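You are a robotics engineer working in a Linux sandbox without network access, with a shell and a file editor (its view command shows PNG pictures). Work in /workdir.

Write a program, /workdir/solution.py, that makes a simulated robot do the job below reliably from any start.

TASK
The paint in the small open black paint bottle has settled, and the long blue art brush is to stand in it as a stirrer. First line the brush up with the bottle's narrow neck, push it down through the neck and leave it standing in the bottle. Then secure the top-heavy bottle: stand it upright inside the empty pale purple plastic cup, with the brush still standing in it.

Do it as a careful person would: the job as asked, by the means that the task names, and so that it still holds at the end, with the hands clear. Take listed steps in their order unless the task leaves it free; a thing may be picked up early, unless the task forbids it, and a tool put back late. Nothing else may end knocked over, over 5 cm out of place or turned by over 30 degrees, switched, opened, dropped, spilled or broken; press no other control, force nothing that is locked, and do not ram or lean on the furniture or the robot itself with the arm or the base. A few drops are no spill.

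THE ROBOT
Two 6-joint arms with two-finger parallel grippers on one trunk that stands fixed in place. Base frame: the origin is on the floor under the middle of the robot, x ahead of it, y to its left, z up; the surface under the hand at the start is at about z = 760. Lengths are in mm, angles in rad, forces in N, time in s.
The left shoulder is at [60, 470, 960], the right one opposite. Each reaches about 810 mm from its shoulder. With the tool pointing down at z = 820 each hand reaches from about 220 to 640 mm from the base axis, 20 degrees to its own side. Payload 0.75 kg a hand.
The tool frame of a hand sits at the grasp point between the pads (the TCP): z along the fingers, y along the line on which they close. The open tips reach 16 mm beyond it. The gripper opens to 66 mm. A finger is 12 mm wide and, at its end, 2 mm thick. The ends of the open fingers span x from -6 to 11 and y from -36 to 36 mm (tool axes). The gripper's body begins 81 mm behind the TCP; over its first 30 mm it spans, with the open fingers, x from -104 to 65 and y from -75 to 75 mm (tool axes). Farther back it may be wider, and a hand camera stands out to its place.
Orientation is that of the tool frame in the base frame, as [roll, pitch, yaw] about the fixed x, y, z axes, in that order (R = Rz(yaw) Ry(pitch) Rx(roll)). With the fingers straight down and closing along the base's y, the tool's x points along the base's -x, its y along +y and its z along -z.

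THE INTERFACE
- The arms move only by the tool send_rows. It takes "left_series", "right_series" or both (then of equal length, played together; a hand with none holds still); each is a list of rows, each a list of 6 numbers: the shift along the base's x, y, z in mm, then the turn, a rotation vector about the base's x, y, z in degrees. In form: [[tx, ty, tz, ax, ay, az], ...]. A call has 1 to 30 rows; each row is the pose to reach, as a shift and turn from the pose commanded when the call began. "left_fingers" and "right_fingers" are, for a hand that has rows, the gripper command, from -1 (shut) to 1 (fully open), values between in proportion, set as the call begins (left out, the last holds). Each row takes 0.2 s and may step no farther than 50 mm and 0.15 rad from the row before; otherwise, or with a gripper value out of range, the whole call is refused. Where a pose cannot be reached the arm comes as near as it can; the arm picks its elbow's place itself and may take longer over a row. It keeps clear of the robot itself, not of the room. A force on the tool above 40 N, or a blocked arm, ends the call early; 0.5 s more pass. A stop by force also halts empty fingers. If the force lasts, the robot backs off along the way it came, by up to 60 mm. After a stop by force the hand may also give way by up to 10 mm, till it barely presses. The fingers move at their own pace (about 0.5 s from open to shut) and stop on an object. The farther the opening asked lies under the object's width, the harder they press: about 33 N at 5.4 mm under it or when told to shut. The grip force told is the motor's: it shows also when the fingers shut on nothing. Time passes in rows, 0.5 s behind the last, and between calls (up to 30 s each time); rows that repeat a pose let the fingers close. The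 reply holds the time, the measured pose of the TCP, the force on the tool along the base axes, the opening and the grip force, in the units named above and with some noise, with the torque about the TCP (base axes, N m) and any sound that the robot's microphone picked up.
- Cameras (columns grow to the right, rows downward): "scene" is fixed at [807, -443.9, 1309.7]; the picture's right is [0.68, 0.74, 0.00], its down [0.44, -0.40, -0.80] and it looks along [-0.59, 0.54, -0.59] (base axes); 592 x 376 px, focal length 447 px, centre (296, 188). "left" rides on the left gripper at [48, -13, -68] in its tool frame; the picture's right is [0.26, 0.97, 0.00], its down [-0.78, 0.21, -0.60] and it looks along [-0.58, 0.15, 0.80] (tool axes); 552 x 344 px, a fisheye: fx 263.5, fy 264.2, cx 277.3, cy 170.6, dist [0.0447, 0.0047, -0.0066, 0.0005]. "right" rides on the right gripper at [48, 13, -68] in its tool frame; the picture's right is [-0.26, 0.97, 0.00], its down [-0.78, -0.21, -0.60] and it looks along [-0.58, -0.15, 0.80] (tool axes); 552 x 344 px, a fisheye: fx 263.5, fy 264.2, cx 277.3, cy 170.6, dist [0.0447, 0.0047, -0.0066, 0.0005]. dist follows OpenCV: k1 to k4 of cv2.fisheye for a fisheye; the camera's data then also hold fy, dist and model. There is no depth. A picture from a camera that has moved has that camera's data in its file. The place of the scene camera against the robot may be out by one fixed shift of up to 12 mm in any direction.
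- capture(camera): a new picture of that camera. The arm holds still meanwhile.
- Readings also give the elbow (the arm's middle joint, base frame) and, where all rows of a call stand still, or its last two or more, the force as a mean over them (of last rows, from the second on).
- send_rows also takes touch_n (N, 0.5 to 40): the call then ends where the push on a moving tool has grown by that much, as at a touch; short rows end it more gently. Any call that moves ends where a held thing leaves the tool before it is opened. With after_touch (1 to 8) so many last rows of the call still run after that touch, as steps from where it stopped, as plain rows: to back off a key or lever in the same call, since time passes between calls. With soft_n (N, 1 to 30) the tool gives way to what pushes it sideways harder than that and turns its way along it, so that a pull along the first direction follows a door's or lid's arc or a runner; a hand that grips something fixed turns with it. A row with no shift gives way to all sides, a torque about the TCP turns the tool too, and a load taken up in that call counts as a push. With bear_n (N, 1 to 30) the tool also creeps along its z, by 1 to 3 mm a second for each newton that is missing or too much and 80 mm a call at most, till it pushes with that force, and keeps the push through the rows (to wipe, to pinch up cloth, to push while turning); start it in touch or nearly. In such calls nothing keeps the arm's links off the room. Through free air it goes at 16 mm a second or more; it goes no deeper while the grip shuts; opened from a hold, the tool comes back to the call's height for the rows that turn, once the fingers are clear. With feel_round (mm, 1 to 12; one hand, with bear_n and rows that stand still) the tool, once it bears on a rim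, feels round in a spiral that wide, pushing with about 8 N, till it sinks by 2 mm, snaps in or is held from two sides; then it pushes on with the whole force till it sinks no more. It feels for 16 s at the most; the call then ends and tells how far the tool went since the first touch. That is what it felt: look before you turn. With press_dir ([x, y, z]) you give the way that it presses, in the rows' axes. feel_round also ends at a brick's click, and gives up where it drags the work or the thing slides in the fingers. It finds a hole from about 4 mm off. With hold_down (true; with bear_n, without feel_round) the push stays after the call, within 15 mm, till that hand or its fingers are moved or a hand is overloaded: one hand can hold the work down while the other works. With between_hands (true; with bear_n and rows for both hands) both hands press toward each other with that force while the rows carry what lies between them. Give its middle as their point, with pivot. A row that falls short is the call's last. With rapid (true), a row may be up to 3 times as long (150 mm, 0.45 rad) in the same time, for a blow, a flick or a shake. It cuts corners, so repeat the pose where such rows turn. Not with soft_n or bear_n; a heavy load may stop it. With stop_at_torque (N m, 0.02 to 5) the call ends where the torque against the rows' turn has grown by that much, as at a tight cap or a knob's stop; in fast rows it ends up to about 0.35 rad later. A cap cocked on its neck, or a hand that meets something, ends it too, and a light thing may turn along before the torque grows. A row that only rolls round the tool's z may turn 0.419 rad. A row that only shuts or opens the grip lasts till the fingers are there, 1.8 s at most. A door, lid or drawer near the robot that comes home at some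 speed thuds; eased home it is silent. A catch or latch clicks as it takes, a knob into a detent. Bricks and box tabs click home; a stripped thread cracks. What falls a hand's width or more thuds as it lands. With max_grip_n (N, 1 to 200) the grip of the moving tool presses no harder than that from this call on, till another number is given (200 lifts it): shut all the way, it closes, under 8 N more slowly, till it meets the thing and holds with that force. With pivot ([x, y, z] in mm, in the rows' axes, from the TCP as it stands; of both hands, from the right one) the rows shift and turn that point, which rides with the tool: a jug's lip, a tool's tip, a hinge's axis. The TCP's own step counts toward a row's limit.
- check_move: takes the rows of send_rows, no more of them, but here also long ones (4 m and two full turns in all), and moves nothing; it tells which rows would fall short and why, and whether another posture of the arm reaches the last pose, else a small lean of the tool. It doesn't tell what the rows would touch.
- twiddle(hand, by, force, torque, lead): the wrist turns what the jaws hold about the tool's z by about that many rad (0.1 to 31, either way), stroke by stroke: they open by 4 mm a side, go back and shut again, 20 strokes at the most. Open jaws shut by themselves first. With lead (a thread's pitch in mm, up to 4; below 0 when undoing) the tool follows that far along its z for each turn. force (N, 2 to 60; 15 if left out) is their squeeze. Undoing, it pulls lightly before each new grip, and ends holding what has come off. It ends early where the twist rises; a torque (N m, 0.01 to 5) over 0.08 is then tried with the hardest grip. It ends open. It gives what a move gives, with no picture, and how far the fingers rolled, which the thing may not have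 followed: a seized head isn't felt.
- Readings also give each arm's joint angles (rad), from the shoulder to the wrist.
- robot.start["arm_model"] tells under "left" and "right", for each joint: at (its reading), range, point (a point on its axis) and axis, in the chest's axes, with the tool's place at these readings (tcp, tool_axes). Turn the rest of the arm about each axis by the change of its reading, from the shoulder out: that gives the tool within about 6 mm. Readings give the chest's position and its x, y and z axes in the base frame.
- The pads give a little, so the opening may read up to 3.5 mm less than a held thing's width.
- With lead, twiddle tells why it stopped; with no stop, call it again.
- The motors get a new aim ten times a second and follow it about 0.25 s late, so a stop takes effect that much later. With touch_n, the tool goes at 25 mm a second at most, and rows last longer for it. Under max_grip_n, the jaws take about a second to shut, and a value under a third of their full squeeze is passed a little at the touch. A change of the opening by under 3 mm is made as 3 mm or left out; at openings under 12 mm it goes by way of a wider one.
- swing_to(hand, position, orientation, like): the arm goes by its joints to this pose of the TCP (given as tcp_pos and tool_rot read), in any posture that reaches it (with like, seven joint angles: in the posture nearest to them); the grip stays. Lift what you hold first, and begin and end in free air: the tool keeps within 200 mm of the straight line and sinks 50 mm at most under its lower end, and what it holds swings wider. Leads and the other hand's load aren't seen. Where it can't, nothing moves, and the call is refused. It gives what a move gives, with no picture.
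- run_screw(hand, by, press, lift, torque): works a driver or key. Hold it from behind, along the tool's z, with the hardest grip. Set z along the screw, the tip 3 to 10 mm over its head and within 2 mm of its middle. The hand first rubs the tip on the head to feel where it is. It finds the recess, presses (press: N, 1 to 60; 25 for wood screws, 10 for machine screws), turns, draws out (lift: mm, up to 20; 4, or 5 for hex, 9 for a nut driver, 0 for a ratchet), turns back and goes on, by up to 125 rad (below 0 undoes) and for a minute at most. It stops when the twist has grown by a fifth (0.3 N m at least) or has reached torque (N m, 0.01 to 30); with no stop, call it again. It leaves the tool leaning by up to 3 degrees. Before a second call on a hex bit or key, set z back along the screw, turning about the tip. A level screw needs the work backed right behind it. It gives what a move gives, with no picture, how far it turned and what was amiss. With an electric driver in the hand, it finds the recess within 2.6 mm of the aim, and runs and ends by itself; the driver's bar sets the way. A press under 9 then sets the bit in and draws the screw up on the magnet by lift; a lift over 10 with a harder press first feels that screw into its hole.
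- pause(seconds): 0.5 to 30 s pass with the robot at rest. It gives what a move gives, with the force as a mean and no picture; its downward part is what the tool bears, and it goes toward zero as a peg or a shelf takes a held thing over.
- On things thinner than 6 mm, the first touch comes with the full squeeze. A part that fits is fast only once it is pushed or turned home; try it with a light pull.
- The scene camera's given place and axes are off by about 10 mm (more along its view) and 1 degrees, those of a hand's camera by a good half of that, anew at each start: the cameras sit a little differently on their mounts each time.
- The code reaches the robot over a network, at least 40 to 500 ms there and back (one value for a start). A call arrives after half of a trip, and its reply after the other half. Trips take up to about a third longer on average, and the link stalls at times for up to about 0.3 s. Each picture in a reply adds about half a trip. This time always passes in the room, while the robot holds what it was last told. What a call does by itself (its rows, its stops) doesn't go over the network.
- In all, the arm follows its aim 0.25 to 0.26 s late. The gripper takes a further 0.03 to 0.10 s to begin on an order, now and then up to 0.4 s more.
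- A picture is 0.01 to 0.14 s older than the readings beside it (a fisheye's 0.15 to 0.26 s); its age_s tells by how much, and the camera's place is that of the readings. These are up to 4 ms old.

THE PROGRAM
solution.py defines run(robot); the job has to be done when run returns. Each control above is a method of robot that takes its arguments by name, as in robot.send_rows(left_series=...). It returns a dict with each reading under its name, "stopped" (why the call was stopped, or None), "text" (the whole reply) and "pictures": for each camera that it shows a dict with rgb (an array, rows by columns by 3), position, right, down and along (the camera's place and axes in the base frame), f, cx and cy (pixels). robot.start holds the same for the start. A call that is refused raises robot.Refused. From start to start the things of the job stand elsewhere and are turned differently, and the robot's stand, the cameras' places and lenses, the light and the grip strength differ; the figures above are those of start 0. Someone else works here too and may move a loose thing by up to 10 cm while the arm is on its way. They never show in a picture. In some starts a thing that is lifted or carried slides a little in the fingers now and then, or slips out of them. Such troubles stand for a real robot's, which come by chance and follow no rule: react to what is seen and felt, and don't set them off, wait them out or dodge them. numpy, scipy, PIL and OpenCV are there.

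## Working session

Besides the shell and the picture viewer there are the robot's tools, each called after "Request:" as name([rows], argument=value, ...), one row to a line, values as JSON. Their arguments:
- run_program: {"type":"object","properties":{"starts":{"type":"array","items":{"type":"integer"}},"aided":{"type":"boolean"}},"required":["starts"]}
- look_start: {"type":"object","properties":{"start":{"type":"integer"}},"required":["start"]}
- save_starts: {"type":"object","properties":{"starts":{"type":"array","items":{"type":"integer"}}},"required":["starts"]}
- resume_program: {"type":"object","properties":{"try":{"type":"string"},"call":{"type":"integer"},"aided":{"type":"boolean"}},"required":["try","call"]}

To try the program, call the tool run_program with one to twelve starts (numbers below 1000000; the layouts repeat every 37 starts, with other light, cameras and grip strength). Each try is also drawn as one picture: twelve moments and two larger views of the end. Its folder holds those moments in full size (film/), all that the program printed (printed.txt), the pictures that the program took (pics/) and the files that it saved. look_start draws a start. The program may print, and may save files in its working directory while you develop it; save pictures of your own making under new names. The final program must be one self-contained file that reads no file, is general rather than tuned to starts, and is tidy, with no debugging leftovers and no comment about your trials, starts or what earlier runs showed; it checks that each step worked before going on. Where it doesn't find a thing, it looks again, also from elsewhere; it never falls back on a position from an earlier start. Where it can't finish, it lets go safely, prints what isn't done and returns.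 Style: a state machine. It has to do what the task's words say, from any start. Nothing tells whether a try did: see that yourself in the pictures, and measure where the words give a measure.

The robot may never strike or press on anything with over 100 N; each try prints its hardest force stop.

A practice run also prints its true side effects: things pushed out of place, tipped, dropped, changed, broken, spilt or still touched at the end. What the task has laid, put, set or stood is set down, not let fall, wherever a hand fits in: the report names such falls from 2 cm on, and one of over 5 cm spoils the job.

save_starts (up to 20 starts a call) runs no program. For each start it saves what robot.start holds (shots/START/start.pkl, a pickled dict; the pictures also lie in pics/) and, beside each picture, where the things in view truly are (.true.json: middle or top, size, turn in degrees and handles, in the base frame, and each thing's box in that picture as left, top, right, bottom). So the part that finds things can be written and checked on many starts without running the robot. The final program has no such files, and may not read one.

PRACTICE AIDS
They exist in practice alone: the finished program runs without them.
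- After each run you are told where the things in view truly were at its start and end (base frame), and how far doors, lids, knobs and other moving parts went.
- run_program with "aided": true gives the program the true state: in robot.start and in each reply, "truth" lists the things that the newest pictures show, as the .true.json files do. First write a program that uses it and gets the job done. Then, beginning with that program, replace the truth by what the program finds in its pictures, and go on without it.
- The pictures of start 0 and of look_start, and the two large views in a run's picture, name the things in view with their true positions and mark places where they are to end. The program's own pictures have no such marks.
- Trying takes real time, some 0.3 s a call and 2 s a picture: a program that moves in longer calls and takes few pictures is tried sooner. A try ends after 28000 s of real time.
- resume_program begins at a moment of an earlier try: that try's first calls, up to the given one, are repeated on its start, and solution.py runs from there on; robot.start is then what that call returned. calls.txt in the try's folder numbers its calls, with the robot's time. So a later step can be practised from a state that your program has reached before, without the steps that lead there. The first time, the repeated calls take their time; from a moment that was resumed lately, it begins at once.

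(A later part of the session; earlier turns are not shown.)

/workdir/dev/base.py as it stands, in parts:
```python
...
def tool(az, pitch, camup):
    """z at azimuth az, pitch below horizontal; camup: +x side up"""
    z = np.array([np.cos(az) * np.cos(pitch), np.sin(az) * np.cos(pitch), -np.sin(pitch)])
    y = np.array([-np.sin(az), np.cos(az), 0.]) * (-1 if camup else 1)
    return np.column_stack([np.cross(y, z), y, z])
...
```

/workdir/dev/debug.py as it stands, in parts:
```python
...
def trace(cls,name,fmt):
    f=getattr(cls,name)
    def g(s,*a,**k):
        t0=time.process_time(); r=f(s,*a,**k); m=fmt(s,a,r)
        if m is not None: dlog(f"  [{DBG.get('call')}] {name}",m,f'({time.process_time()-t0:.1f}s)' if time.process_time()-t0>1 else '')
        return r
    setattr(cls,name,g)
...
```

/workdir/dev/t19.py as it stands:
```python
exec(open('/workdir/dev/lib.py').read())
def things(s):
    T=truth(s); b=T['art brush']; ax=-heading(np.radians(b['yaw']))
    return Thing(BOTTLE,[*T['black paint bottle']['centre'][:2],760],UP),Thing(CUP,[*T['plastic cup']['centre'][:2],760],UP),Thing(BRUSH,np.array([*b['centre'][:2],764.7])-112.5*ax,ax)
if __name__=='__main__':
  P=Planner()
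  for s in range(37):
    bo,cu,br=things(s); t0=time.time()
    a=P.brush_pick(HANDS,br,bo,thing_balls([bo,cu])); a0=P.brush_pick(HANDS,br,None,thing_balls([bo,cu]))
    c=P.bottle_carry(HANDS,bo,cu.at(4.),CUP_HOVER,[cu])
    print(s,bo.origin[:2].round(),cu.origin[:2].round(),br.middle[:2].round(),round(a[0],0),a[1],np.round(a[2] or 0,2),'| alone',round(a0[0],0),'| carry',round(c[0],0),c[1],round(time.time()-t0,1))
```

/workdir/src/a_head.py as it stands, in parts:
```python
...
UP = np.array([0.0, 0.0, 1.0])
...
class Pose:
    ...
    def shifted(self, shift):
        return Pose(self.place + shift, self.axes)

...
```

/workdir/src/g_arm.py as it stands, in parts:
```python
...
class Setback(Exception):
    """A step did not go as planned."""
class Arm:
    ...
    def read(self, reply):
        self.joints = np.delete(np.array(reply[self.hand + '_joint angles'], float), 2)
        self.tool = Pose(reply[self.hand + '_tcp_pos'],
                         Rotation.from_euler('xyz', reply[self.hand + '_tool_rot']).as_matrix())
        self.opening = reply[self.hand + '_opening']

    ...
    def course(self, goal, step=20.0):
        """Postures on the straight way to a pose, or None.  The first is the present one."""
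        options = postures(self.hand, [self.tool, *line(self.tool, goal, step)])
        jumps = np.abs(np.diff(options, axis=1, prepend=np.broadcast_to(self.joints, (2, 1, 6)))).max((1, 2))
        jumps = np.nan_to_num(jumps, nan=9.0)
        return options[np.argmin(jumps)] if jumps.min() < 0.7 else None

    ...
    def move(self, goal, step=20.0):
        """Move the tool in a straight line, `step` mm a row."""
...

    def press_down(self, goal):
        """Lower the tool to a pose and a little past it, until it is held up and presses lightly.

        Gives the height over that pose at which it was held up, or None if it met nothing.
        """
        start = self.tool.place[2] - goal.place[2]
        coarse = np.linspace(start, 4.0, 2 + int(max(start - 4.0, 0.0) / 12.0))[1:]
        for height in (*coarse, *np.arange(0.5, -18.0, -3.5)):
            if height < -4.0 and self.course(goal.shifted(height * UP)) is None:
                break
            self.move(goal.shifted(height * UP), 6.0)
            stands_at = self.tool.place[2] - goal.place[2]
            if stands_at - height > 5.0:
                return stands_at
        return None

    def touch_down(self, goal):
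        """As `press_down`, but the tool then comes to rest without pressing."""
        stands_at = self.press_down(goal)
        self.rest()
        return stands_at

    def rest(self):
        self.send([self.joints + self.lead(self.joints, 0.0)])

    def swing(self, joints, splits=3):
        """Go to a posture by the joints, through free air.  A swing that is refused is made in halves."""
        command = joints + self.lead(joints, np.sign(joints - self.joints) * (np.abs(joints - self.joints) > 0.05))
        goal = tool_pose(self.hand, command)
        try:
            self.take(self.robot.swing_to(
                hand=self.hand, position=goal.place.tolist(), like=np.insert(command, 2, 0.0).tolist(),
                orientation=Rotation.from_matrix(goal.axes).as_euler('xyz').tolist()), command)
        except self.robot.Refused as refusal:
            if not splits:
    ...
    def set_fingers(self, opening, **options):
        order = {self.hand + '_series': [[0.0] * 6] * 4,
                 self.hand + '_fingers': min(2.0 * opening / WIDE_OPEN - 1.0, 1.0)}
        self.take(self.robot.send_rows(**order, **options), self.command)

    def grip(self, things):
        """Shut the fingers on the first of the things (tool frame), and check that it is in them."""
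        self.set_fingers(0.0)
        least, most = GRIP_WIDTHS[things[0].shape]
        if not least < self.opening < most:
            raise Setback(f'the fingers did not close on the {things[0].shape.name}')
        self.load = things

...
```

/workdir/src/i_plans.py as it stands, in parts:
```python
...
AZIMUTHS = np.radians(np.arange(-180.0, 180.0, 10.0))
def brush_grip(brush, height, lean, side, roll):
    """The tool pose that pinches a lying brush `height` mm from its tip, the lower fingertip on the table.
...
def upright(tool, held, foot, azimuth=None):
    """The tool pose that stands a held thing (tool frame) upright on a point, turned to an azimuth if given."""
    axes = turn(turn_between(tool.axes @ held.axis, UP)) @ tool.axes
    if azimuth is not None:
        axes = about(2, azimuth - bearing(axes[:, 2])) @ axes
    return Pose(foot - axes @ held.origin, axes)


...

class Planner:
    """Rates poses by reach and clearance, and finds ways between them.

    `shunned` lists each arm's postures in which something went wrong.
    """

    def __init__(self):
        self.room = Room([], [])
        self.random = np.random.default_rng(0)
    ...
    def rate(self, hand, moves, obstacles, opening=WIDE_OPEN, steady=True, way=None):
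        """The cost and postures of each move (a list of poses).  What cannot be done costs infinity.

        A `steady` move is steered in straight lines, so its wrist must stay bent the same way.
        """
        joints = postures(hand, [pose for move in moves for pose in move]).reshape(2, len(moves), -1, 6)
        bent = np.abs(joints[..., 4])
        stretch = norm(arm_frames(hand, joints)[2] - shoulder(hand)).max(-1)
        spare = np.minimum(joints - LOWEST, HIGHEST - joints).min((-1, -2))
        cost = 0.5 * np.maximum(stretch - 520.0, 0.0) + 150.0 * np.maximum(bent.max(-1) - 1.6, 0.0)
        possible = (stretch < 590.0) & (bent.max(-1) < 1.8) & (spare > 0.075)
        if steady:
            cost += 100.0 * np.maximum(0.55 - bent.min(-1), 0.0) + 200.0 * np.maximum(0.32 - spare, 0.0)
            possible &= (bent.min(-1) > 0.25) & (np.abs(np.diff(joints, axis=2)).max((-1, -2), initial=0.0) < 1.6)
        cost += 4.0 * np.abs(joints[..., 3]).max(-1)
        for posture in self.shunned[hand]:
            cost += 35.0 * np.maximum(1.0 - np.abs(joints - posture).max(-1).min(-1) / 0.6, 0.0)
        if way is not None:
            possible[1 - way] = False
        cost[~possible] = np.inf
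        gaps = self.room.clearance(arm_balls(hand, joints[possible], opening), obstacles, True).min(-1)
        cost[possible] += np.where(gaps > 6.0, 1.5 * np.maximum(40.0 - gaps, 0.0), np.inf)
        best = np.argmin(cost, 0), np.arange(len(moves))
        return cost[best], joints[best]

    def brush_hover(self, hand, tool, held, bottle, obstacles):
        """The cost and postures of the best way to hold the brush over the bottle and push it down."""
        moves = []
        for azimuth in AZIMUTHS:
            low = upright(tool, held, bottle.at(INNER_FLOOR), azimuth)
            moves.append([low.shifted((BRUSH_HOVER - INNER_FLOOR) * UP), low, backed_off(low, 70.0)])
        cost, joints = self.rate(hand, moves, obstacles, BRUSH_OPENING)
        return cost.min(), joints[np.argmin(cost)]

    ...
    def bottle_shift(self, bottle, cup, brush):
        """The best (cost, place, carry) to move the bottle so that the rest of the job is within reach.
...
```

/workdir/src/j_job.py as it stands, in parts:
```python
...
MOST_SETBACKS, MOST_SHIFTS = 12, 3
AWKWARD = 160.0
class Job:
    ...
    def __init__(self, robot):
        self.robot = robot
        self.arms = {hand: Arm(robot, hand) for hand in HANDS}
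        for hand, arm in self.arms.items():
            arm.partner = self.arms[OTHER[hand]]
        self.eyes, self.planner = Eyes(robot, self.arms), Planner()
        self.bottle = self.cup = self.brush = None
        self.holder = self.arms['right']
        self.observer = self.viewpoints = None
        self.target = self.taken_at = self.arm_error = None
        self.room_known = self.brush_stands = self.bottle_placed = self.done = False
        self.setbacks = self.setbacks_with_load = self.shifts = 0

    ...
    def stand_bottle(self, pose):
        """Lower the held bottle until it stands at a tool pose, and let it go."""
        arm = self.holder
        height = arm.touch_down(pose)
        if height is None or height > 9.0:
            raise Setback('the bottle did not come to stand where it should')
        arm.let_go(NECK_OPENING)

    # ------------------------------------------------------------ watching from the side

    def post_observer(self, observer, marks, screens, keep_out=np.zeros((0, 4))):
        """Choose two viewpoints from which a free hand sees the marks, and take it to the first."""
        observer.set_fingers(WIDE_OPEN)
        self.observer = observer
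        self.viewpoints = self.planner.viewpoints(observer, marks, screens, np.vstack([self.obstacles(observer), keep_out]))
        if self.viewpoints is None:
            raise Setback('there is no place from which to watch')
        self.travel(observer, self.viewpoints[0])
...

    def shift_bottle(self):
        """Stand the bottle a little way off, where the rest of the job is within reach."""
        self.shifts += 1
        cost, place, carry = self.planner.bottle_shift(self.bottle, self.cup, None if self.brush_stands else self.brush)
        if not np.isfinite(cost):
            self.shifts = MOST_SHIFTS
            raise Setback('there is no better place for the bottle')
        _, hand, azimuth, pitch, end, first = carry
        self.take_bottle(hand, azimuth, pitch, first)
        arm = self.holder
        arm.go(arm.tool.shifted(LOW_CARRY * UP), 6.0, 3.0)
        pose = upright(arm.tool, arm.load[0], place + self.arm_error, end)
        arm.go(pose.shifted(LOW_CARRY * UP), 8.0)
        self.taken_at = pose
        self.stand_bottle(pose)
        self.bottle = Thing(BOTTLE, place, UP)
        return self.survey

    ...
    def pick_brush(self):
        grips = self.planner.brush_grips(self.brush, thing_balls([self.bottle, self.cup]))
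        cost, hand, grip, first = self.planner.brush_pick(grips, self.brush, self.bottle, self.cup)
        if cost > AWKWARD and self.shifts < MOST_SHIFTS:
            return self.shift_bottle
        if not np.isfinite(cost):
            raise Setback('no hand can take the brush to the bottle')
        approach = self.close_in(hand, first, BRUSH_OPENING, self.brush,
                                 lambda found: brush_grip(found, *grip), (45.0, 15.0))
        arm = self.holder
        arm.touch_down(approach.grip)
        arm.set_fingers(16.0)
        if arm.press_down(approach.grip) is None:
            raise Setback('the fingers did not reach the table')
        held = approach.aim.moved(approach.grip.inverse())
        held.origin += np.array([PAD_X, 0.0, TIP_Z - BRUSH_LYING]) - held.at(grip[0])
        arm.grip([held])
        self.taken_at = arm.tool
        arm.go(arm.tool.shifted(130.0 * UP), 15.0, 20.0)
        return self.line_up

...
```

```bash
cd /workdir && cat dev/debug.py; echo ------; cat dev/s; echo ------; cat dev/w; echo -----; cat dev/t27.py; ls; ls tries 2>/dev/null | tail -10
```

```text
# ======== debug
import pickle, time, traceback
np.set_printoptions(linewidth=200,suppress=True,precision=1)
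DBG={'n':0,'truth':{},'log':[],'job':None}
def dlog(*a):
    with open('debug.txt','a') as f: print(*a,file=f)
def canvas(v,k=2): return cv2.resize((255*np.clip(v.colour[:,:,::-1]/255.,0,1)**0.7).astype(np.uint8),None,fx=k,fy=k,interpolation=cv2.INTER_CUBIC)
class Spy:
    def __init__(s,r): s.r=r; s.start=r.start; s.Refused=r.Refused; s.calls=0; s.note(r.start)
    def note(s,r):
        for t in r.get('truth') or []: DBG['truth'][t['name']]=t
        if 'time' in r: DBG['time']=r['time']
    def __getattr__(s,name):
        def call(**kw):
            r=getattr(s.r,name)(**kw); s.calls+=1; s.note(r); DBG['call']=s.calls
            if name=='capture' and DBG.get('savepics'): cv2.imwrite(f'p{s.calls}.png',r['pictures'][kw['camera']]['rgb'][:,:,::-1])
            if name=='capture': DBG['pic']=(s.calls,kw['camera'],{k:v for k,v in r['pictures'][kw['camera']].items() if k!='rgb'})
            else:
                extra=[l for l in r['text'].split('\n') if not l.startswith(('time','left_','right_','chest','stops so far','left joints','right joints'))]
                if extra: dlog('   TEXT',s.calls,extra)
                f=max(norm(np.array(r[h+'_force'])) for h in HANDS)
                if f>32: dlog('   FORCE',s.calls,round(f))
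            return r
        return call
_look=Eyes.look
def look(s,c):
    v=_look(s,c); v.pic=DBG['pic']; return v
Eyes.look=look
def vinfo(v): return dict(pic=v.pic,pivot=v.pivot,slack=v.slack,given=(v.given.place,v.given.axes),pose=(v.pose.place,v.pose.axes),tool=v.tool and (v.tool.place,v.tool.axes),opening=v.opening,wood=v.wood,drift=(v.drift.place,v.drift.axes))
def tinfo(t): return t and (t.shape.name,t.origin,t.axis,t.standing,t.support)
_measure=measure
def measure(views,base,other=None,hidden=WHOLE,spread=45.):
    rec=dict(base=tinfo(base),other=tinfo(other),hidden=hidden,spread=spread,out=None,truth=dict(DBG['truth']))
    try:
        out=_measure(views,base,other,hidden,spread); rec['out']=[tinfo(t) for t in out]
        s=' '.join(f'{t.shape.name} {t.origin} sup {t.support:.2f}' for t in out)
        if other: s+=f' offset {out[1].origin-out[0].origin} tilt {np.degrees(out[1].axis[:2])}'
        else: v=views[0]; e=v.pose@v.given.inverse(); s+=f' hand err {e.apply(v.pivot)-v.pivot} {np.degrees(turn_vector(e.axes))}'
        dlog(f"  M{len(DBG['log'])}",[v.pic[0] for v in views],s)
        if other and DBG['truth']:
            N={'bottle':'black paint bottle','cup':'plastic cup','brush':'art brush'}; H={'bottle':48,'cup':36.5,'brush':112.5}
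            a,b=(DBG['truth'].get(N[t.shape.name]) for t in out)
            if a and b: dlog('      true centre diff',np.subtract(b['centre'],a['centre']),'measured',out[1].at(H[other.shape.name])-out[0].at(H[base.shape.name]),'tilts',a.get('tilt'),b.get('tilt'))
        return out
    except Setback as e:
        dlog(f"  M{len(DBG['log'])}",[v.pic[0] for v in views],'FAILED',e); raise
    finally:
        rec['views']=[vinfo(v) for v in views]; DBG['log'].append(rec)
def trace(cls,name,fmt):
    f=getattr(cls,name)
    def g(s,*a,**k):
        t0=time.process_time(); r=f(s,*a,**k); m=fmt(s,a,r)
        if m is not None: dlog(f"  [{DBG.get('call')}] {name}",m,f'({time.process_time()-t0:.1f}s)' if time.process_time()-t0>1 else '')
        return r
    setattr(cls,name,g)
trace(Arm,'move',lambda s,a,r:f'{s.hand[0]} to {a[0].place} err {s.tool.place-a[0].place}')
trace(Arm,'swing',lambda s,a,r:f'{s.hand[0]} {np.round(a[0]*100).astype(int)} at {s.tool.place} err {s.tool.place-tool_pose(s.hand,a[0]).place}')
trace(Arm,'set_fingers',lambda s,a,r:f'{s.hand[0]} {a[0]} -> {s.opening}')
trace(Job,'ease_down',lambda s,a,r:f'{a[0]} -> {np.array(r)}')
import sys, os
def top(): return sys._getframe(3).f_code.co_name!='bottle_shift'
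trace(Planner,'brush_pick',lambda s,a,r:f'{r[0]:.0f} {r[1]} {np.round(r[2] or 0,2).tolist()}' if top() else None)
trace(Planner,'bottle_carry',lambda s,a,r:f'{r[0]:.0f} {r[1]} {np.round([x or 0 for x in r[2:5]],2).tolist()}' if top() else None)
trace(Planner,'bottle_shift',lambda s,a,r:f'{r[0]:.0f} {r[1]}')
trace(Arm,'press_down',lambda s,a,r:f'{r and round(r,1)}')
trace(Planner,'viewpoints',lambda s,a,r:f'{r is not None}')
trace(Eyes,'calibrate',lambda s,a,r:f'{a[0].mount.place-a[0].nominal_mount.place}')
for _n in [n for n in vars(Job) if n in ('survey','pick_brush','line_up','push_down','check_brush','lift_bottle','lower_bottle','check_end','recover','shift_bottle','carry_bottle','put_bottle_back','lay_brush_down','finish')]:
    def _w(f,n):
        def g(s):
            dlog(f"== {n} call {DBG.get('call')} t {DBG.get('time')}")
            with open(f"state_{DBG.get('call') or 0}.pkl",'wb') as fh: PK(fh).dump((n,s))
            try: r=f(s)
            except Exception as e: dlog('!!',type(e).__name__,e); raise
            if n=='survey': dlog('  ',[(t.shape.name,t.origin.round().tolist()[:2],round(float(t.support),2)) for t in (s.bottle,s.cup,s.brush) if t]); np.save('room.npy',(s.planner.room.distance==0).sum(2))
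            return None if os.path.exists('/workdir/dev/survey_only') else r
        g.__name__=n; return g
    setattr(Job,_n,_w(getattr(Job,_n),_n))
class PK(pickle.Pickler):
    def persistent_id(s,o):
        if isinstance(o,Spy): return 'ROBOT'
        if isinstance(o,Shape): return o.name.upper()
        if isinstance(o,type) and globals().get(o.__name__) is o and o.__module__==Job.__module__: return o.__name__
class UP_(pickle.Unpickler):
    def persistent_load(s,k): return DBG['robot'] if k=='ROBOT' else globals()[k]
def run(robot):
    import os
    spy=DBG['robot']=Spy(robot)
    try:
        if robot.start['time']>0.5:
            f=open('/workdir/dev/resume.txt').read().strip(); n,job=UP_(open(f,'rb')).load(); spy.calls=DBG['call']=int(f.split('_')[-1][:-4]); job.run(getattr(job,n))
        else: job=Job(spy); job.run(job.survey)
    finally: pickle.dump(DBG['log'],open('log.pkl','wb'))
_Room=Room.__init__
def _room(s,views,things):
    things=list(things)
    if views: pickle.dump(([dict(colour=v.colour.astype(np.float16),valid=v.valid>0,pose=(v.pose.place,v.pose.axes),focal=v.focal,centre=v.centre,fisheye=v.fisheye) for v in views],[tinfo(t) for t in things],DBG['truth']),open('roomviews.pkl','wb'))
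    _Room(s,views,things)
Room.__init__=_room
------
#!/bin/bash
# short summary of runs
for d in /workdir/runs/$1*; do echo "#### $(basename $d)"; grep -v -E '\] (swing|move|ease_down|set_fingers|viewpoints|calibrate)|hand err|stops so far|^== (survey|recover|finish|lower)' $d/debug.txt | sed -E 's/ +/ /g; s/(bottle|cup|brush) \[[^]]*\] sup/\1/g; s/true centre diff/T/; s/measured/M/' | cut -c1-200; done
------
#!/bin/bash
# warnings only: setbacks, forces, swings and moves that end far off
for d in /workdir/runs/$1*; do echo "#### $(basename $d)"; python - $d <<'P'
import sys,re,numpy as np
L=[l for l in open(sys.argv[1]+'/debug.txt').read().split('\n') if not re.search(r"\['stops so far[^']*'\]",l)]; st=''
for i,l in enumerate(L):
    l=re.sub(' +',' ',l)
    if l.startswith('=='): st=l.split()[1]
    m=re.search(r'\] (swing|move).*err \[([^]]*)\]',l)
    if m:
        e=np.array(m[2].split(),float)
        if np.linalg.norm(e)>(15 if m[1]=='swing' else 11): print(' ',st,l[:130])
    elif l.startswith('!!') or 'FORCE' in l or 'TEXT' in l or 'FAILED' in l or re.search('brush_pick|bottle_carry|bottle_shift',l): print(' ',st,l[:150])
    elif 'press_down' in l: print('   down',l.split()[-1],end='')
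    elif 'sup' in l and min(map(float,re.findall(r'sup ([\d.]+)',l)))<0.5: print(' ',st,re.sub(r'(bottle|cup|brush) \[[^]]*\] sup',r'\1',l)[:130])
print()
P
done
-----
exec(open('/workdir/dev/st.py').read())
exec(open('/workdir/dev/t19.py').read().split("if __name__")[0].split('\n',1)[1])
R0=Room(*roomviews('022_start21')[:2])
def room_for(s):
    T=truth(s)
    for n,c in (('ball of twine',(480,350)),('pen pot',(350,360)),('lever punch',(602,-270)),('awl',(618,-142))):
        if n in T: d=np.round((np.array(T[n]['centre'][:2])-c)/10).astype(int); break
    R=copy.copy(R0); ix=np.clip(np.arange(CELLS[0])-d[0],0,CELLS[0]-1); iy=np.clip(np.arange(CELLS[1])-d[1],0,CELLS[1]-1)
    R.distance=R0.distance[ix][:,iy]; R.bare=R0.bare[ix][:,iy]; return R
P=Planner(); rng=np.random.default_rng(1)
def one(s,bo,cu,br,quiet=False):
    t0=time.time(); G=P.brush_grips(br,thing_balls([bo,cu])); a=P.brush_pick(G,br,bo,cu)
    c=P.bottle_carry(bo,cu.at(4.),CUP_HOVER,[cu]); sh=''
    if a[0]>130 or c[0]>130: z=P.bottle_shift(bo,cu,br); sh=(round(z[0]),(z[1]-bo.origin)[:2].round().tolist(),z[2][1]) if np.isfinite(z[0]) else 'NONE'
    if sh or not quiet or a[0]>50 or c[0]>50: print(s,bo.origin[:2].round(),cu.origin[:2].round(),br.middle[:2].round(),round(a[0],0),a[1],np.round(a[2] or 0,2),'| alone',G and round(G[0][0],0),'| carry',round(c[0],0),c[1],np.round(c[2:5] if c[1] else 0,2),sh,round(time.time()-t0,1))
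if __name__=='__main__':
  for s in range(37):
    bo,cu,br=things(s); P.room=room_for(s)
    if sys.argv[1]=='0': one(s,bo,cu,br,len(sys.argv)>2); continue
    for k in range(3):
        for _ in range(200):
            T=[bo,cu,br]; T[k]=T[k].moved(Pose().turned(UP*rng.uniform(-.4,.4),T[k].middle).shifted(heading(rng.uniform(0,7))*rng.uniform(50,100)))
            B=thing_balls([T[k]])
            if ball_gaps(B,thing_balls(T[:k]+T[k+1:])).min()>15 and 290<T[k].middle[0]<560 and (P.room.bare_around(B[:,:3])-B[:,3]).min()>5: break
        else: continue
        one((s,k),*T,True)
__pycache__
bak
dev
mk
pics
runs
shots
solution.py
src
start0
```

```bash
cd /workdir && ls runs | tail -20; python - <<'P'
import glob,re
for d in sorted(glob.glob('/workdir/runs/02[234]*')):
    try: L=open(d+'/debug.txt').read().split('\n')
    except: continue
    seq=[];st=''
    for l in L:
        l=re.sub(' +',' ',l)
        if l.startswith('=='): st=l.split()[1]; seq=[]
        m=re.search(r'\] move . to \[([^]]*)\] err \[([^]]*)\]',l)
        if m: seq.append(round(float(m[2].split()[2])))
        elif 'press_down' in l: print(d[-10:],st,seq,l.split()[-1]); seq=[]
        elif ' M' in l[:3] or 'set_fingers' in l: seq=[]
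P
```

```text
019_start14
019_start3
020_start0
021_start0
022_start0
022_start10
022_start14
022_start20
022_start21
022_start30
023_start0
023_start14
023_start16
023_start26
024_start1
024_start11
024_start4
024_start6
024_start8
024_start9
023_start0 pick_brush [4, 7] 7.6
023_start0 pick_brush [2, 6] 6.1
023_start0 push_down [-3, -3, -3, -3, -3, 0, 3, 6] -0.3
023_start0 lower_bottle [-1, -1, -4, -3, -5, -2, -1, -1, 3, 6] -0.2
23_start14 pick_brush [3, 6] 6.4
23_start14 pick_brush [2, 5, 8] 5.3
23_start14 push_down [-1, -1, -1, 0, -1, 0, 2, 5, 8] -2.0
23_start14 lower_bottle [-1, -1, -1, -1, -1, 0, -1, 0, 3, 6] 0.0
23_start16 pick_brush [0, 1, 2, 5] 2.3
23_start16 pick_brush [-1, 2, 5] 2.2
23_start16 push_down [-2, 0, 0, 0, 1, 4, 8] 4.6
23_start16 lower_bottle [-2, -1, -1, -2, -2, -1, 0, 0, 4, 7] 0.4
23_start26 pick_brush [2, 6] 6.1
23_start26 pick_brush [1, 4, 8] 4.8
23_start26 pick_brush [0, 0, 2, 5] -1.3
23_start26 pick_brush [1, 0, 0, 4, 7] -2.6
23_start26 push_down [-4, -2, -4, -2, -2, 0, 2, 6] -0.8
23_start26 lower_bottle [-3, 2, -3, -2, -2, -4, -2, -2, -2, -2, 2, 5] -1.2
024_start1 pick_brush [1, 5, 8] 5.1
024_start1 pick_brush [1, 5, 8] 5.3
024_start1 push_down [-3, -2, -1, -2, -3, 1, 2, 6] -0.7
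024_start1 lower_bottle [-1, -1, -2, -1, -1, -2, -1, 0, 2, 5] -1.1
24_start11 pick_brush [1, 2, 3, 7] 3.7
24_start11 pick_brush [0, 3, 6] 3.0
24_start11 push_down [-1, -2, -4, -1, 1, -1, 2, 6] -0.6
24_start11 lower_bottle [-4, -4, 0, -3, -4, -3, -4, -5, -3, -4, -2, 2, 5, 8] -1.8
024_start4 pick_brush [1, 1, 5, 8] 1.8
024_start4 pick_brush [-2, 0, 4, 7] 0.6
024_start4 pick_brush [2, 11] 14.6
024_start4 pick_brush [9] 13.1
024_start4 lay_brush_down [-1, -1, -7, -1, -1, -2, -3, -2, -2, -2, -3, 0, 3, 7] 0.3
024_start4 pick_brush [7] 11.4
024_start4 pick_brush [6] 9.9
024_start4 lay_brush_down [-1, -1, -2, -1, -1, -1, -1, -2, 1, -1, -2, -1, 3, 6] 0.0
024_start4 pick_brush [0, 7] 10.9
024_start4 pick_brush [6] 9.7
024_start4 lay_brush_down [-1, -2, -3, -3, -1, -2, -2, -1, -4, -1, 0, 3, 7] 0.1
024_start4 pick_brush [5] 9.0
024_start4 pick_brush [4, 7] 7.6
024_start4 lay_brush_down [0, -4, -1, -1, 1, -2, 0, 0, -1, -1, -3, -1, 3, 6] -0.2
024_start4 pick_brush [5, 8] 8.9
024_start4 pick_brush [4, 7] 7.7
024_start4 lay_brush_down [0, -5, -1, -1, -1, -2, -2, 0, -1, -3, 0, 3, 7] 0.1
024_start4 pick_brush [1, 7] 11.3
024_start4 pick_brush [6] 9.9
024_start4 lay_brush_down [0, -4, -2, -1, -1, -3, 0, 1, -1, 0, 3, 7] 0.2
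024_start4 pick_brush [-1, 5] 9.4
024_start4 pick_brush [4, 8] 8.1
024_start4 lay_brush_down [0, -2, -2, -1, -3, -8, -1, 0, -2, -1, -2, 1, 3, 6] -0.2
024_start4 pick_brush [5, 9] 9.1
024_start4 pick_brush [4, 7] 7.8
024_start4 pick_brush [0, 2, 5] 2.1
024_start4 pick_brush [-1, -1, 3, 6] -0.2
024_start4 lay_brush_down [-1, 0, -1, -2, -2, -1, -2, -2, 1, 0, -1, 3, 6] -0.2
024_start4 pick_brush [0, 2, 6] 2.9
024_start4 pick_brush [1, 1, 4, 7] 0.4
024_start4 lay_brush_down [-2, -1, -1, -2, -1, -1, -1, -2, -2, 1, -1, 0, 3, 6] -0.2
024_start4 shift_bottle [-5, 3, -4, -2, 1, 4, 8] 1.2
024_start4 pick_brush [-1, 3, 6] 3.0
024_start4 pick_brush [-1, 0, 3, 7] 0.6
024_start4 push_down [-2, -3, 1, -4, -3, -1, 0, 4, 7] -2.7
024_start4 lower_bottle [-2, -2, 0, -1, -1, -2, -2, 0, 1, 5, 8] -1.7
024_start6 pick_brush [3, 6] 6.5
024_start6 pick_brush [1, 5, 8] 4.8
024_start6 pick_brush [4, 7] 7.9
024_start6 pick_brush [3, 6] 6.8
024_start6 push_down [-2, -2, -2, -1, -1, 0, -1, 2, 5] -4.6
024_start6 lower_bottle [0, 1, 0, -2, -2, 0, 1, 0, 1, 4, 7] -2.7
024_start8 pick_brush [0, 0, 3, 6] 3.2
024_start8 pick_brush [0, 2, 5, 8] 1.7
024_start8 pick_brush [-2, 3, 6] 6.9
024_start8 pick_brush [1, 4, 7] 4.3
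024_start8 pick_brush [1, 4, 8] 4.5
024_start8 pick_brush [1, 3, 6] 3.4
024_start8 push_down [-1, -2, 0, 1, -4, 0, 3, 7] 0.1
024_start8 lower_bottle [-3, -2, -5, -2, -1, 0, -2, -2, 1, 4, 7] 0.6
024_start9 shift_bottle [0, 2, 1, 0, 2, 5] 2.1
024_start9 pick_brush [1, 1, 4, 8] 1.3
024_start9 pick_brush [3, 2, 3, 6] 0.0
024_start9 pick_brush [1, 2, 5, 9] 2.1
024_start9 pick_brush [2, 0, 3, 6] -0.3
024_start9 lay_brush_down [2, -2, -2, -1, -1, -1, -1, 0, 0, 0, 0, 3, 6] -0.2
024_start9 pick_brush [0, 1, 5, 8] 1.7
024_start9 pick_brush [2, 0, 2, 6] -0.6
024_start9 lay_brush_down [1, 0, 0, -1, 0, -1, 0, 0, 0, 0, 3, 6] -0.1
024_start9 pick_brush [1, 1, 4, 8] 1.6
024_start9 pick_brush [3, 0, 2, 6] -0.6
024_start9 lay_brush_down [1, 0, 0, 0, 0, 0, 0, -1, -1, 0, 0, 3, 6] -0.5
024_start9 pick_brush [1, 1, 4, 8] 1.6
024_start9 pick_brush [2, 1, 3, 6] -0.7
024_start9 lay_brush_down [0, 0, -2, -1, 0, 1, -1, 1, -1, 0, 1, 3, 7] 0.1
024_start9 pick_brush [0, -1, 2, 6] -0.8
024_start9 pick_brush [-1, 2, 2, 5, 8] -1.7
024_start9 push_down [-5, -3, -2, -3, -2, -2, 0, 4, 8] -2.5
024_start9 lower_bottle [1, 0, 1, 0, -1, 1, 1, 1, 0, 4, 8] 1.0
```

```bash
cd /workdir && python - <<'P'
import re
def sub(f,a,b):
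    s=open(f).read(); assert s.count(a)==1,(f,a,s.count(a)); open(f,'w').write(s.replace(a,b))
s=open('src/g_arm.py').read()
i=s.index('    def press_down'); j=s.index('    def rest(self)')
s=s[:i]+'''    def touch_down(self, goal):
        """Lower the tool to a pose and a little past it, until it is held up, and rest there.

        Gives the height over that pose at which it was held up, or None if it met nothing.
        """
        lag, height = 0.0, self.tool.place[2] - goal.place[2]
        while lag < 5.0 and height > -18.0:
            step = np.clip(height - 5.0, 3.0, 8.0)
            aim = goal.shifted((height - step) * UP)
            if height < 0.0 and self.course(aim) is None:
                break
            self.move(aim, 6.0)
            short, height = self.tool.place[2] - aim.place[2], self.tool.place[2] - goal.place[2]
            lag = lag + short if short > 0.4 * step else 0.0
        self.rest()
        return height if lag >= 5.0 else None

'''+s[j:]
open('src/g_arm.py','w').write(s)
sub('src/j_job.py','''lambda found: brush_grip(found, *grip), (45.0, 15.0))
        arm = self.holder
        arm.touch_down(approach.grip)
        arm.set_fingers(16.0)
        if arm.press_down(approach.grip) is None:
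            raise Setback('the fingers did not reach the table')
''','''lambda found: brush_grip(found, *grip), (50.0, 22.0))
        arm = self.holder
        if arm.touch_down(approach.grip) is None:
            raise Setback('the fingers did not reach the table')
        arm.set_fingers(16.0)
        arm.move(arm.tool.shifted(-(3.0 + 10.0 * abs(grip[3])) * UP))
''')
sub('src/j_job.py','''        if not np.isfinite(cost):
            return self.lay_brush_down
''','''        if not np.isfinite(cost):
            raise Setback('with this grip the brush does not reach the bottle')
''')
sub('src/j_job.py','''        if not np.isfinite(cost):
            return self.put_bottle_back
''','''        if not np.isfinite(cost):
            raise Setback('with this grip the bottle does not reach the cup')
''')
sub('src/i_plans.py','''        cost = 0.5 * np.maximum(stretch - 520.0, 0.0) + 150.0 * np.maximum(bent.max(-1) - 1.6, 0.0)
        possible = (stretch < 590.0) & (bent.max(-1) < 1.8) & (spare > 0.075)
        if steady:
            cost += 100.0 * np.maximum(0.55 - bent.min(-1), 0.0) + 200.0 * np.maximum(0.32 - spare, 0.0)
            possible &= (bent.min(-1) > 0.25) & (np.abs(np.diff(joints, axis=2)).max((-1, -2), initial=0.0) < 1.6)
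        cost += 4.0 * np.abs(joints[..., 3]).max(-1)
''','''        cost = (strain(stretch, 520.0, 580.0, 598.0) + strain(bent.max(-1), 1.6, 1.77, 1.81)
                + strain(spare, 0.32 if steady else 0.1, 0.09, 0.035) + 4.0 * np.abs(joints[..., 3]).max(-1))
        if steady:
            cost += strain(bent.min(-1), 0.55, 0.27, 0.18)
            cost[np.abs(np.diff(joints, axis=2)).max((-1, -2), initial=0.0) > 1.6] = np.inf
''')
sub('src/i_plans.py','''        if way is not None:
            possible[1 - way] = False
        cost[~possible] = np.inf
''','''        if way is not None:
            cost[1 - way] = np.inf
        possible = np.isfinite(cost)
        cost[~possible] = np.inf
''')
sub('src/i_plans.py','''np.where(gaps > 6.0, 1.5 * np.maximum(40.0 - gaps, 0.0), np.inf)''','''1.4 * strain(gaps, 40.0, 8.0, 2.0)''')
sub('src/i_plans.py','''class Planner:''','''def strain(value, easy, tight, limit):
    """A cost that begins where a measure is no longer easy, grows fast once it is tight and is infinite past its limit."""
    share = (value - limit) / (easy - limit)
    return np.interp(share, [0.0, (tight - limit) / (easy - limit), 1.0], [200.0, 35.0, 0.0], left=np.inf)


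class Planner:''')
sub('src/i_plans.py','''        for azimuth in AZIMUTHS:
            low = upright(tool, held''','''        for azimuth in np.r_[AZIMUTHS, AZIMUTHS + np.radians(5.0)]:
            low = upright(tool, held''')
sub('dev/debug.py',"trace(Arm,'press_down'","trace(Arm,'touch_down'")
sub('dev/w',"'press_down' in l","'touch_down' in l")
P
./mk && time python dev/t27.py 0 q
```

```text
1848 solution.py
0 [450. 191.] [413.  37.] [ 439. -107.] 107.0 right [143.     0.     1.    -0.15] | alone 12.0 | carry 37.0 left [ 0.    0.35 -0.7 ]  0.3
2 [500. 195.] [397.  -4.] [ 486. -164.] inf None 0 | alone 7.0 | carry 28.0 left [-0.35  0.21 -1.22] (93, [-69.0, -58.0], 'left') 7.1
3 [382. 142.] [298.  23.] [ 397. -208.] 20.0 right [143.     0.     1.    -0.15] | alone 6.0 | carry 71.0 right [1.57 0.35 1.92]  0.2
4 [500. 181.] [388. 142.] [461. -83.] 270.0 right [170.    0.    1.    0.3] | alone 38.0 | carry 33.0 left [-1.92  0.35 -2.09] (162, [16.0, -89.0], 'left') 8.0
9 [480. 199.] [327. 101.] [373. -91.] 445.0 right [170.   0.  -1.   0.] | alone 1.0 | carry 73.0 left [ 0.    0.35 -1.05] (154, [-23.0, -128.0], 'left') 3.5
12 [442.  89.] [325.  24.] [389.  -9.] 131.0 right [130.    -0.26   1.     0.  ] | alone 71.0 | carry 11.0 left [-0.87  0.21 -1.57] (144, [18.0, -30.0], 'left') 5.8
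14 [374. 120.] [374.  18.] [473.  17.] 103.0 left [143.     0.42   1.     0.15] | alone 98.0 | carry 60.0 left [-2.27  0.35 -2.09]  0.2
16 [385.  94.] [349.  16.] [ 448. -183.] 25.0 right [143.     0.21   1.    -0.15] | alone 1.0 | carry 74.0 left [-0.52  0.21 -1.05]  0.2
17 [494. 123.] [381. 176.] [360. -58.] 58.0 right [156.   0.  -1.   0.] | alone 15.0 | carry 49.0 left [-1.75  0.35 -2.27]  0.3
19 [416. 136.] [328.  38.] [463. -34.] 70.0 right [156.    0.    1.   -0.3] | alone 37.0 | carry 49.0 left [-0.35  0.35 -1.22]  0.3
21 [486. -72.] [300.  73.] [423.  32.] 61.0 left [143.     0.21   1.     0.  ] | alone 34.0 | carry 15.0 right [0.87 0.21 1.92]  0.3
24 [438. 165.] [ 346. -123.] [ 460. -168.] 71.0 right [156.   0.   1.   0.] | alone 24.0 | carry 79.0 left [-0.17  0.35 -0.87]  0.3
26 [465. 144.] [353.  97.] [ 478. -206.] 104.0 right [156.   0.  -1.   0.] | alone 24.0 | carry 130.0 right [1.4  0.21 1.4 ]  0.2
27 [431. 156.] [ 375. -147.] [395. -32.] 79.0 right [143.     0.     1.     0.15] | alone 34.0 | carry 62.0 left [-0.35  0.21 -1.4 ]  0.5
30 [448.  68.] [402. -13.] [ 435. -197.] 11.0 right [156.     0.21   1.     0.  ] | alone 1.0 | carry 66.0 left [-0.35  0.35 -0.7 ]  0.2
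31 [416. -20.] [ 353. -153.] [ 493. -106.] 53.0 right [143.     0.     1.    -0.15] | alone 28.0 | carry 29.0 right [1.92 0.35 1.92]  0.3
34 [494.  36.] [378. 129.] [325. -89.] 56.0 right [143.     0.     1.     0.15] | alone 44.0 | carry 25.0 left [-1.57  0.35 -2.09]  0.3
real	0m34.058s
user	0m34.111s
sys	0m0.120s
```

```bash
cd /workdir && time python dev/t27.py 1 | grep -E "NONE|inf|\) [0-9.]+$" | cut -c1-220
```

```text
(0, 0) [503. 212.] [413.  37.] [ 439. -107.] 212.0 left [156.     0.42  -1.    -0.3 ] | alone 12.0 | carry 50.0 left [ 0.17  0.35 -0.7 ] (434, [-122.0, 44.0], 'left') 3.2
(2, 1) [500. 195.] [424. -76.] [ 486. -164.] inf None 0 | alone 29.0 | carry 17.0 left [-0.17  0.35 -0.52] (115, [-16.0, -89.0], 'left') 7.8
(2, 2) [500. 195.] [397.  -4.] [528. -75.] inf None 0 | alone 44.0 | carry 28.0 left [-0.35  0.21 -1.22] (195, [23.0, -128.0], 'left') 7.3
(4, 0) [558. 154.] [388. 142.] [461. -83.] inf None 0 | alone 38.0 | carry 28.0 left [-1.57  0.35 -2.09] (134, [-45.0, -78.0], 'left') 8.6
(4, 1) [500. 181.] [425.  94.] [461. -83.] 290.0 right [170.    0.    1.    0.3] | alone 38.0 | carry 17.0 left [-0.52  0.21 -0.87] (186, [-130.0, -0.0], 'left') 6.5
(4, 2) [500. 181.] [388. 142.] [404. -50.] 245.0 right [170.    0.    1.    0.3] | alone 9.0 | carry 33.0 left [-1.92  0.35 -2.09] (140, [16.0, -89.0], 'left') 8.8
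(5, 2) [451.  55.] [387. -43.] [482. -43.] 162.0 right [170.    -0.26   1.     0.  ] | alone 99.0 | carry 6.0 left [-0.87  0.21 -1.22] (170, [-6.0, 34.0], 'left') 8.4
(9, 0) [389. 238.] [327. 101.] [373. -91.] 264.0 right [156.   0.   1.   0.] | alone 1.0 | carry 380.0 left [ 0.17  0.35 -0.7 ] (270, [18.0, -30.0], 'left') 8.5
(9, 1) [480. 199.] [338.  26.] [373. -91.] 349.0 right [170.     0.     1.     0.15] | alone 4.0 | carry 79.0 left [ 0.17  0.35 -0.87] (122, [-23.0, -128.0], 'left') 3.7
(9, 2) [480. 199.] [327. 101.] [443. -39.] 306.0 right [170.    0.    1.    0.3] | alone 22.0 | carry 73.0 left [ 0.    0.35 -1.05] (176, [-23.0, -128.0], 'left') 3.5
(10, 2) [441.  55.] [416. -98.] [ 505. -150.] 166.0 right [143.    -0.26   1.     0.  ] | alone 54.0 | carry 28.0 right [0.52 0.35 0.7 ] (171, [27.0, -22.0], 'left') 10.3
(18, 1) [461.  91.] [390.   9.] [391. -52.] 215.0 right [170.     0.42  -1.    -0.3 ] | alone 188.0 | carry 31.0 left [-0.7   0.21 -1.05] (286, [33.0, -12.0], 'left') 6.4
(19, 1) [416. 136.] [391.  61.] [463. -34.] 148.0 right [156.     0.     1.    -0.15] | alone 37.0 | carry 55.0 left [-0.52  0.35 -0.87] (285, [122.0, -44.0], 'left') 1.9
(26, 0) [423. 207.] [353.  97.] [ 478. -206.] 448.0 right [130.    0.    1.    0.3] | alone 24.0 | carry 316.0 left [0.52 0.35 0.35] (499, [69.0, -58.0], 'left') 5.2
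(26, 2) [465. 144.] [353.  97.] [ 537. -217.] inf None 0 | alone 46.0 | carry 130.0 right [1.4  0.21 1.4 ] NONE 1.0
(32, 2) [496.  56.] [398.  73.] [559. -31.] 321.0 right [130.    -0.26   1.     0.3 ] | alone 272.0 | carry 45.0 right [1.22 0.21 1.4 ] (401, [33.0, 12.0], 'left') 3.5
real	2m0.877s
user	2m0.958s
sys	0m0.096s
```

```bash
cd /workdir && cat dev/t35.py; cat dev/t36.py; cat dev/rem.py; cat dev/m.py
```

```text
# regression over all stored two-view measurements
import os; os.environ['OMP_NUM_THREADS']=os.environ['OPENBLAS_NUM_THREADS']='1'
exec(open('/workdir/dev/lib.py').read()); cv2.setNumThreads(1)
from multiprocessing import Pool
N={'bottle':'black paint bottle','cup':'plastic cup','brush':'art brush'}; H={'bottle':48,'cup':36.5,'brush':112.5}
def one(job):
    run,m=job
    try: r,vs=record(run,m)
    except Exception as e: return None
    if 'hidden' not in r or not isinstance(r['hidden'],tuple): return None
    base,other=mkthing(r['base']),mkthing(r['other']); a,b=(r['truth'].get(N[t.shape.name]) for t in (base,other))
    kind=base.shape.name+'/'+other.shape.name+('' if np.isinf(r['hidden'][0]) else ' in')
    if not(a and b): return None
    try: out=measure(vs,base,other,r['hidden'])
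    except Setback as e: return run,m,kind,None,str(e)
    e=out[1].at(H[other.shape.name])-out[0].at(H[base.shape.name])-np.subtract(b['centre'],a['centre'])
    tt=abs(b['tilt']-(90 if other.shape is BRUSH else 0)); te=np.degrees(norm(out[1].axis[:2]))-tt
    return run,m,kind,np.r_[norm(e[:2]),e[2],te,out[0].support,out[1].support],''
jobs=[]
for run in sorted(x for p in (sys.argv[1:] or ['019*','02[3-9]*','0[3-9]*']) for x in glob.glob('/workdir/runs/'+p)):
    if os.path.exists(run+'/log.pkl'):
        js=[(run,m) for m,r in enumerate(pickle.load(open(run+'/log.pkl','rb'))) if r['other']]
        jobs+=js[:12] if len(js)<15 else js[:5]+js[-6:]
with Pool(2) as p: R=[x for x in p.map(one,jobs) if x]
for k in sorted({x[2] for x in R}):
    E=np.array([x[3] for x in R if x[2]==k and x[3] is not None]); print(k,len(E),'xy,z,tilt,sup mean',E.mean(0),'sd',E.std(0)[:3],'max',np.abs(E).max(0)[:3])
for run,m,k,e,t in R:
    if e is None or e[0]>5 or abs(e[1])>(6 if 'in' not in k else 20) or abs(e[2])>2.5 or min(e[3:])<.48: print(run[-11:],m,k,e,t)
exec(open('/workdir/dev/lib.py').read())
r,vs=record(sys.argv[1],int(sys.argv[2])); base,other=mkthing(r['base']),mkthing(r['other']); ims=[]
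_s=sighting
def sighting(view,thing,extent=WHOLE,may_turn=False,screens=()):
    s=_s(view,thing,extent,may_turn,screens); t=s.moved(view.pose); l=likeness(view,t.shape,t.origin[None],t.axis,extent)[0]
    print('   ',thing.shape.name,'rough',thing.middle,'->',t.middle,np.degrees(t.axis[:2]),'edge %.2f like %.2f'%(s.support/max(l,1e-6),l)); return s
for v in vs:
    sb=spot(v,base.copy(True),45.,.12); b=sb.moved(v.pose); print('base',b.middle)
    so=spot(v,other.copy(False).moved(v.drift.shifted(b.middle-base.middle)),45.,.3,r['hidden'],[b]); print('other',so and so.moved(v.pose).middle)
    ims.append(overlay(v,[b]+([so.moved(v.pose)] if so else []),2)[:,250:-250])
tile(ims,2)
exec(open('/workdir/dev/lib.py').read())
N={'bottle':'black paint bottle','cup':'plastic cup','brush':'art brush'}; H={'bottle':48,'cup':36.5,'brush':112.5}
ims=[]
for m in sys.argv[2:]:
    r,vs=record(sys.argv[1],int(m)); base,other=mkthing(r['base']),mkthing(r['other'])
    try: out=measure(vs,base,other,r['hidden'])
    except Setback as e: print(m,e); out=[t for t in (base,other) if t]
    print(m,[(t.origin.round(1).tolist(),round(float(t.support),2)) for t in out])
    if other and r['truth']:
        a,b=(r['truth'].get(N[t.shape.name]) for t in out); print('  true',np.subtract(b['centre'],a['centre']),'meas',out[1].at(H[other.shape.name])-out[0].at(H[base.shape.name]),np.degrees(out[1].axis[:2]))
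    for v in vs: ims.append(overlay(v,[t if t.standing else t.moved(v.drift) for t in out],2)[:, 200:-200])
if len(ims)>2: ims=[cv2.resize(i,None,fx=.65,fy=.65,interpolation=cv2.INTER_AREA) for i in ims]
tile(ims,min(len(ims),4))
exec(open('/workdir/dev/lib.py').read())
ims=[]
for m in sys.argv[2:]:
    r,vs=record(sys.argv[1],int(m),True)
    ts=[mkthing(t) for t in (r['out'] or [r['base'],r['other']]) if t]
    for v in vs: ims.append(overlay(v,[t if t.standing else t.moved(v.drift) for t in ts],2)[:, 100:-100])
if len(ims)>2: ims=[cv2.resize(i,None,fx=.75,fy=.75,interpolation=cv2.INTER_AREA) for i in ims]
tile(ims,2 if len(ims)>1 else 1)
```

```bash
cd /workdir && python - <<'P'
def sub(f,a,b,n=1):
    s=open(f).read(); assert s.count(a)==n,(f,a,s.count(a)); open(f,'w').write(s.replace(a,b))
f='src/j_job.py'
sub(f,'''        if cost > AWKWARD and self.shifts < MOST_SHIFTS:
''','''        if self.worth_shifting(cost):
''',2)
sub(f,'''    def shift_bottle(self):
        """Stand the bottle a little way off, where the rest of the job is within reach."""
        self.shifts += 1
        cost, place, carry = self.planner.bottle_shift(self.bottle, self.cup, None if self.brush_stands else self.brush)
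        if not np.isfinite(cost):
            self.shifts = MOST_SHIFTS
            raise Setback('there is no better place for the bottle')
        _, hand, azimuth, pitch, end, first = carry
''','''    def shift_bottle(self):
        """Stand the bottle a little way off, where the rest of the job is within reach."""
        self.shifts += 1
        _, place, (_, hand, azimuth, pitch, end, first) = self.shift_plan
''')
sub(f,'''    # ------------------------------------------------------------ watching from the side
''','''    def worth_shifting(self, cost):
        """Whether a step of this cost is so awkward that the bottle had better be moved first."""
        if cost < AWKWARD or self.shifts >= MOST_SHIFTS:
            return False
        self.shift_plan = self.planner.bottle_shift(self.bottle, self.cup, None if self.brush_stands else self.brush)
        return self.shift_plan[0] < cost + 30.0

    # ------------------------------------------------------------ watching from the side
''')
sub(f,"self.target = self.taken_at = self.arm_error = None","self.target = self.taken_at = self.arm_error = self.shift_plan = None")
P
./mk d; rm -rf bak/src_025; cp -r src bak/src_025
```

```text
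1952 solution.py
```

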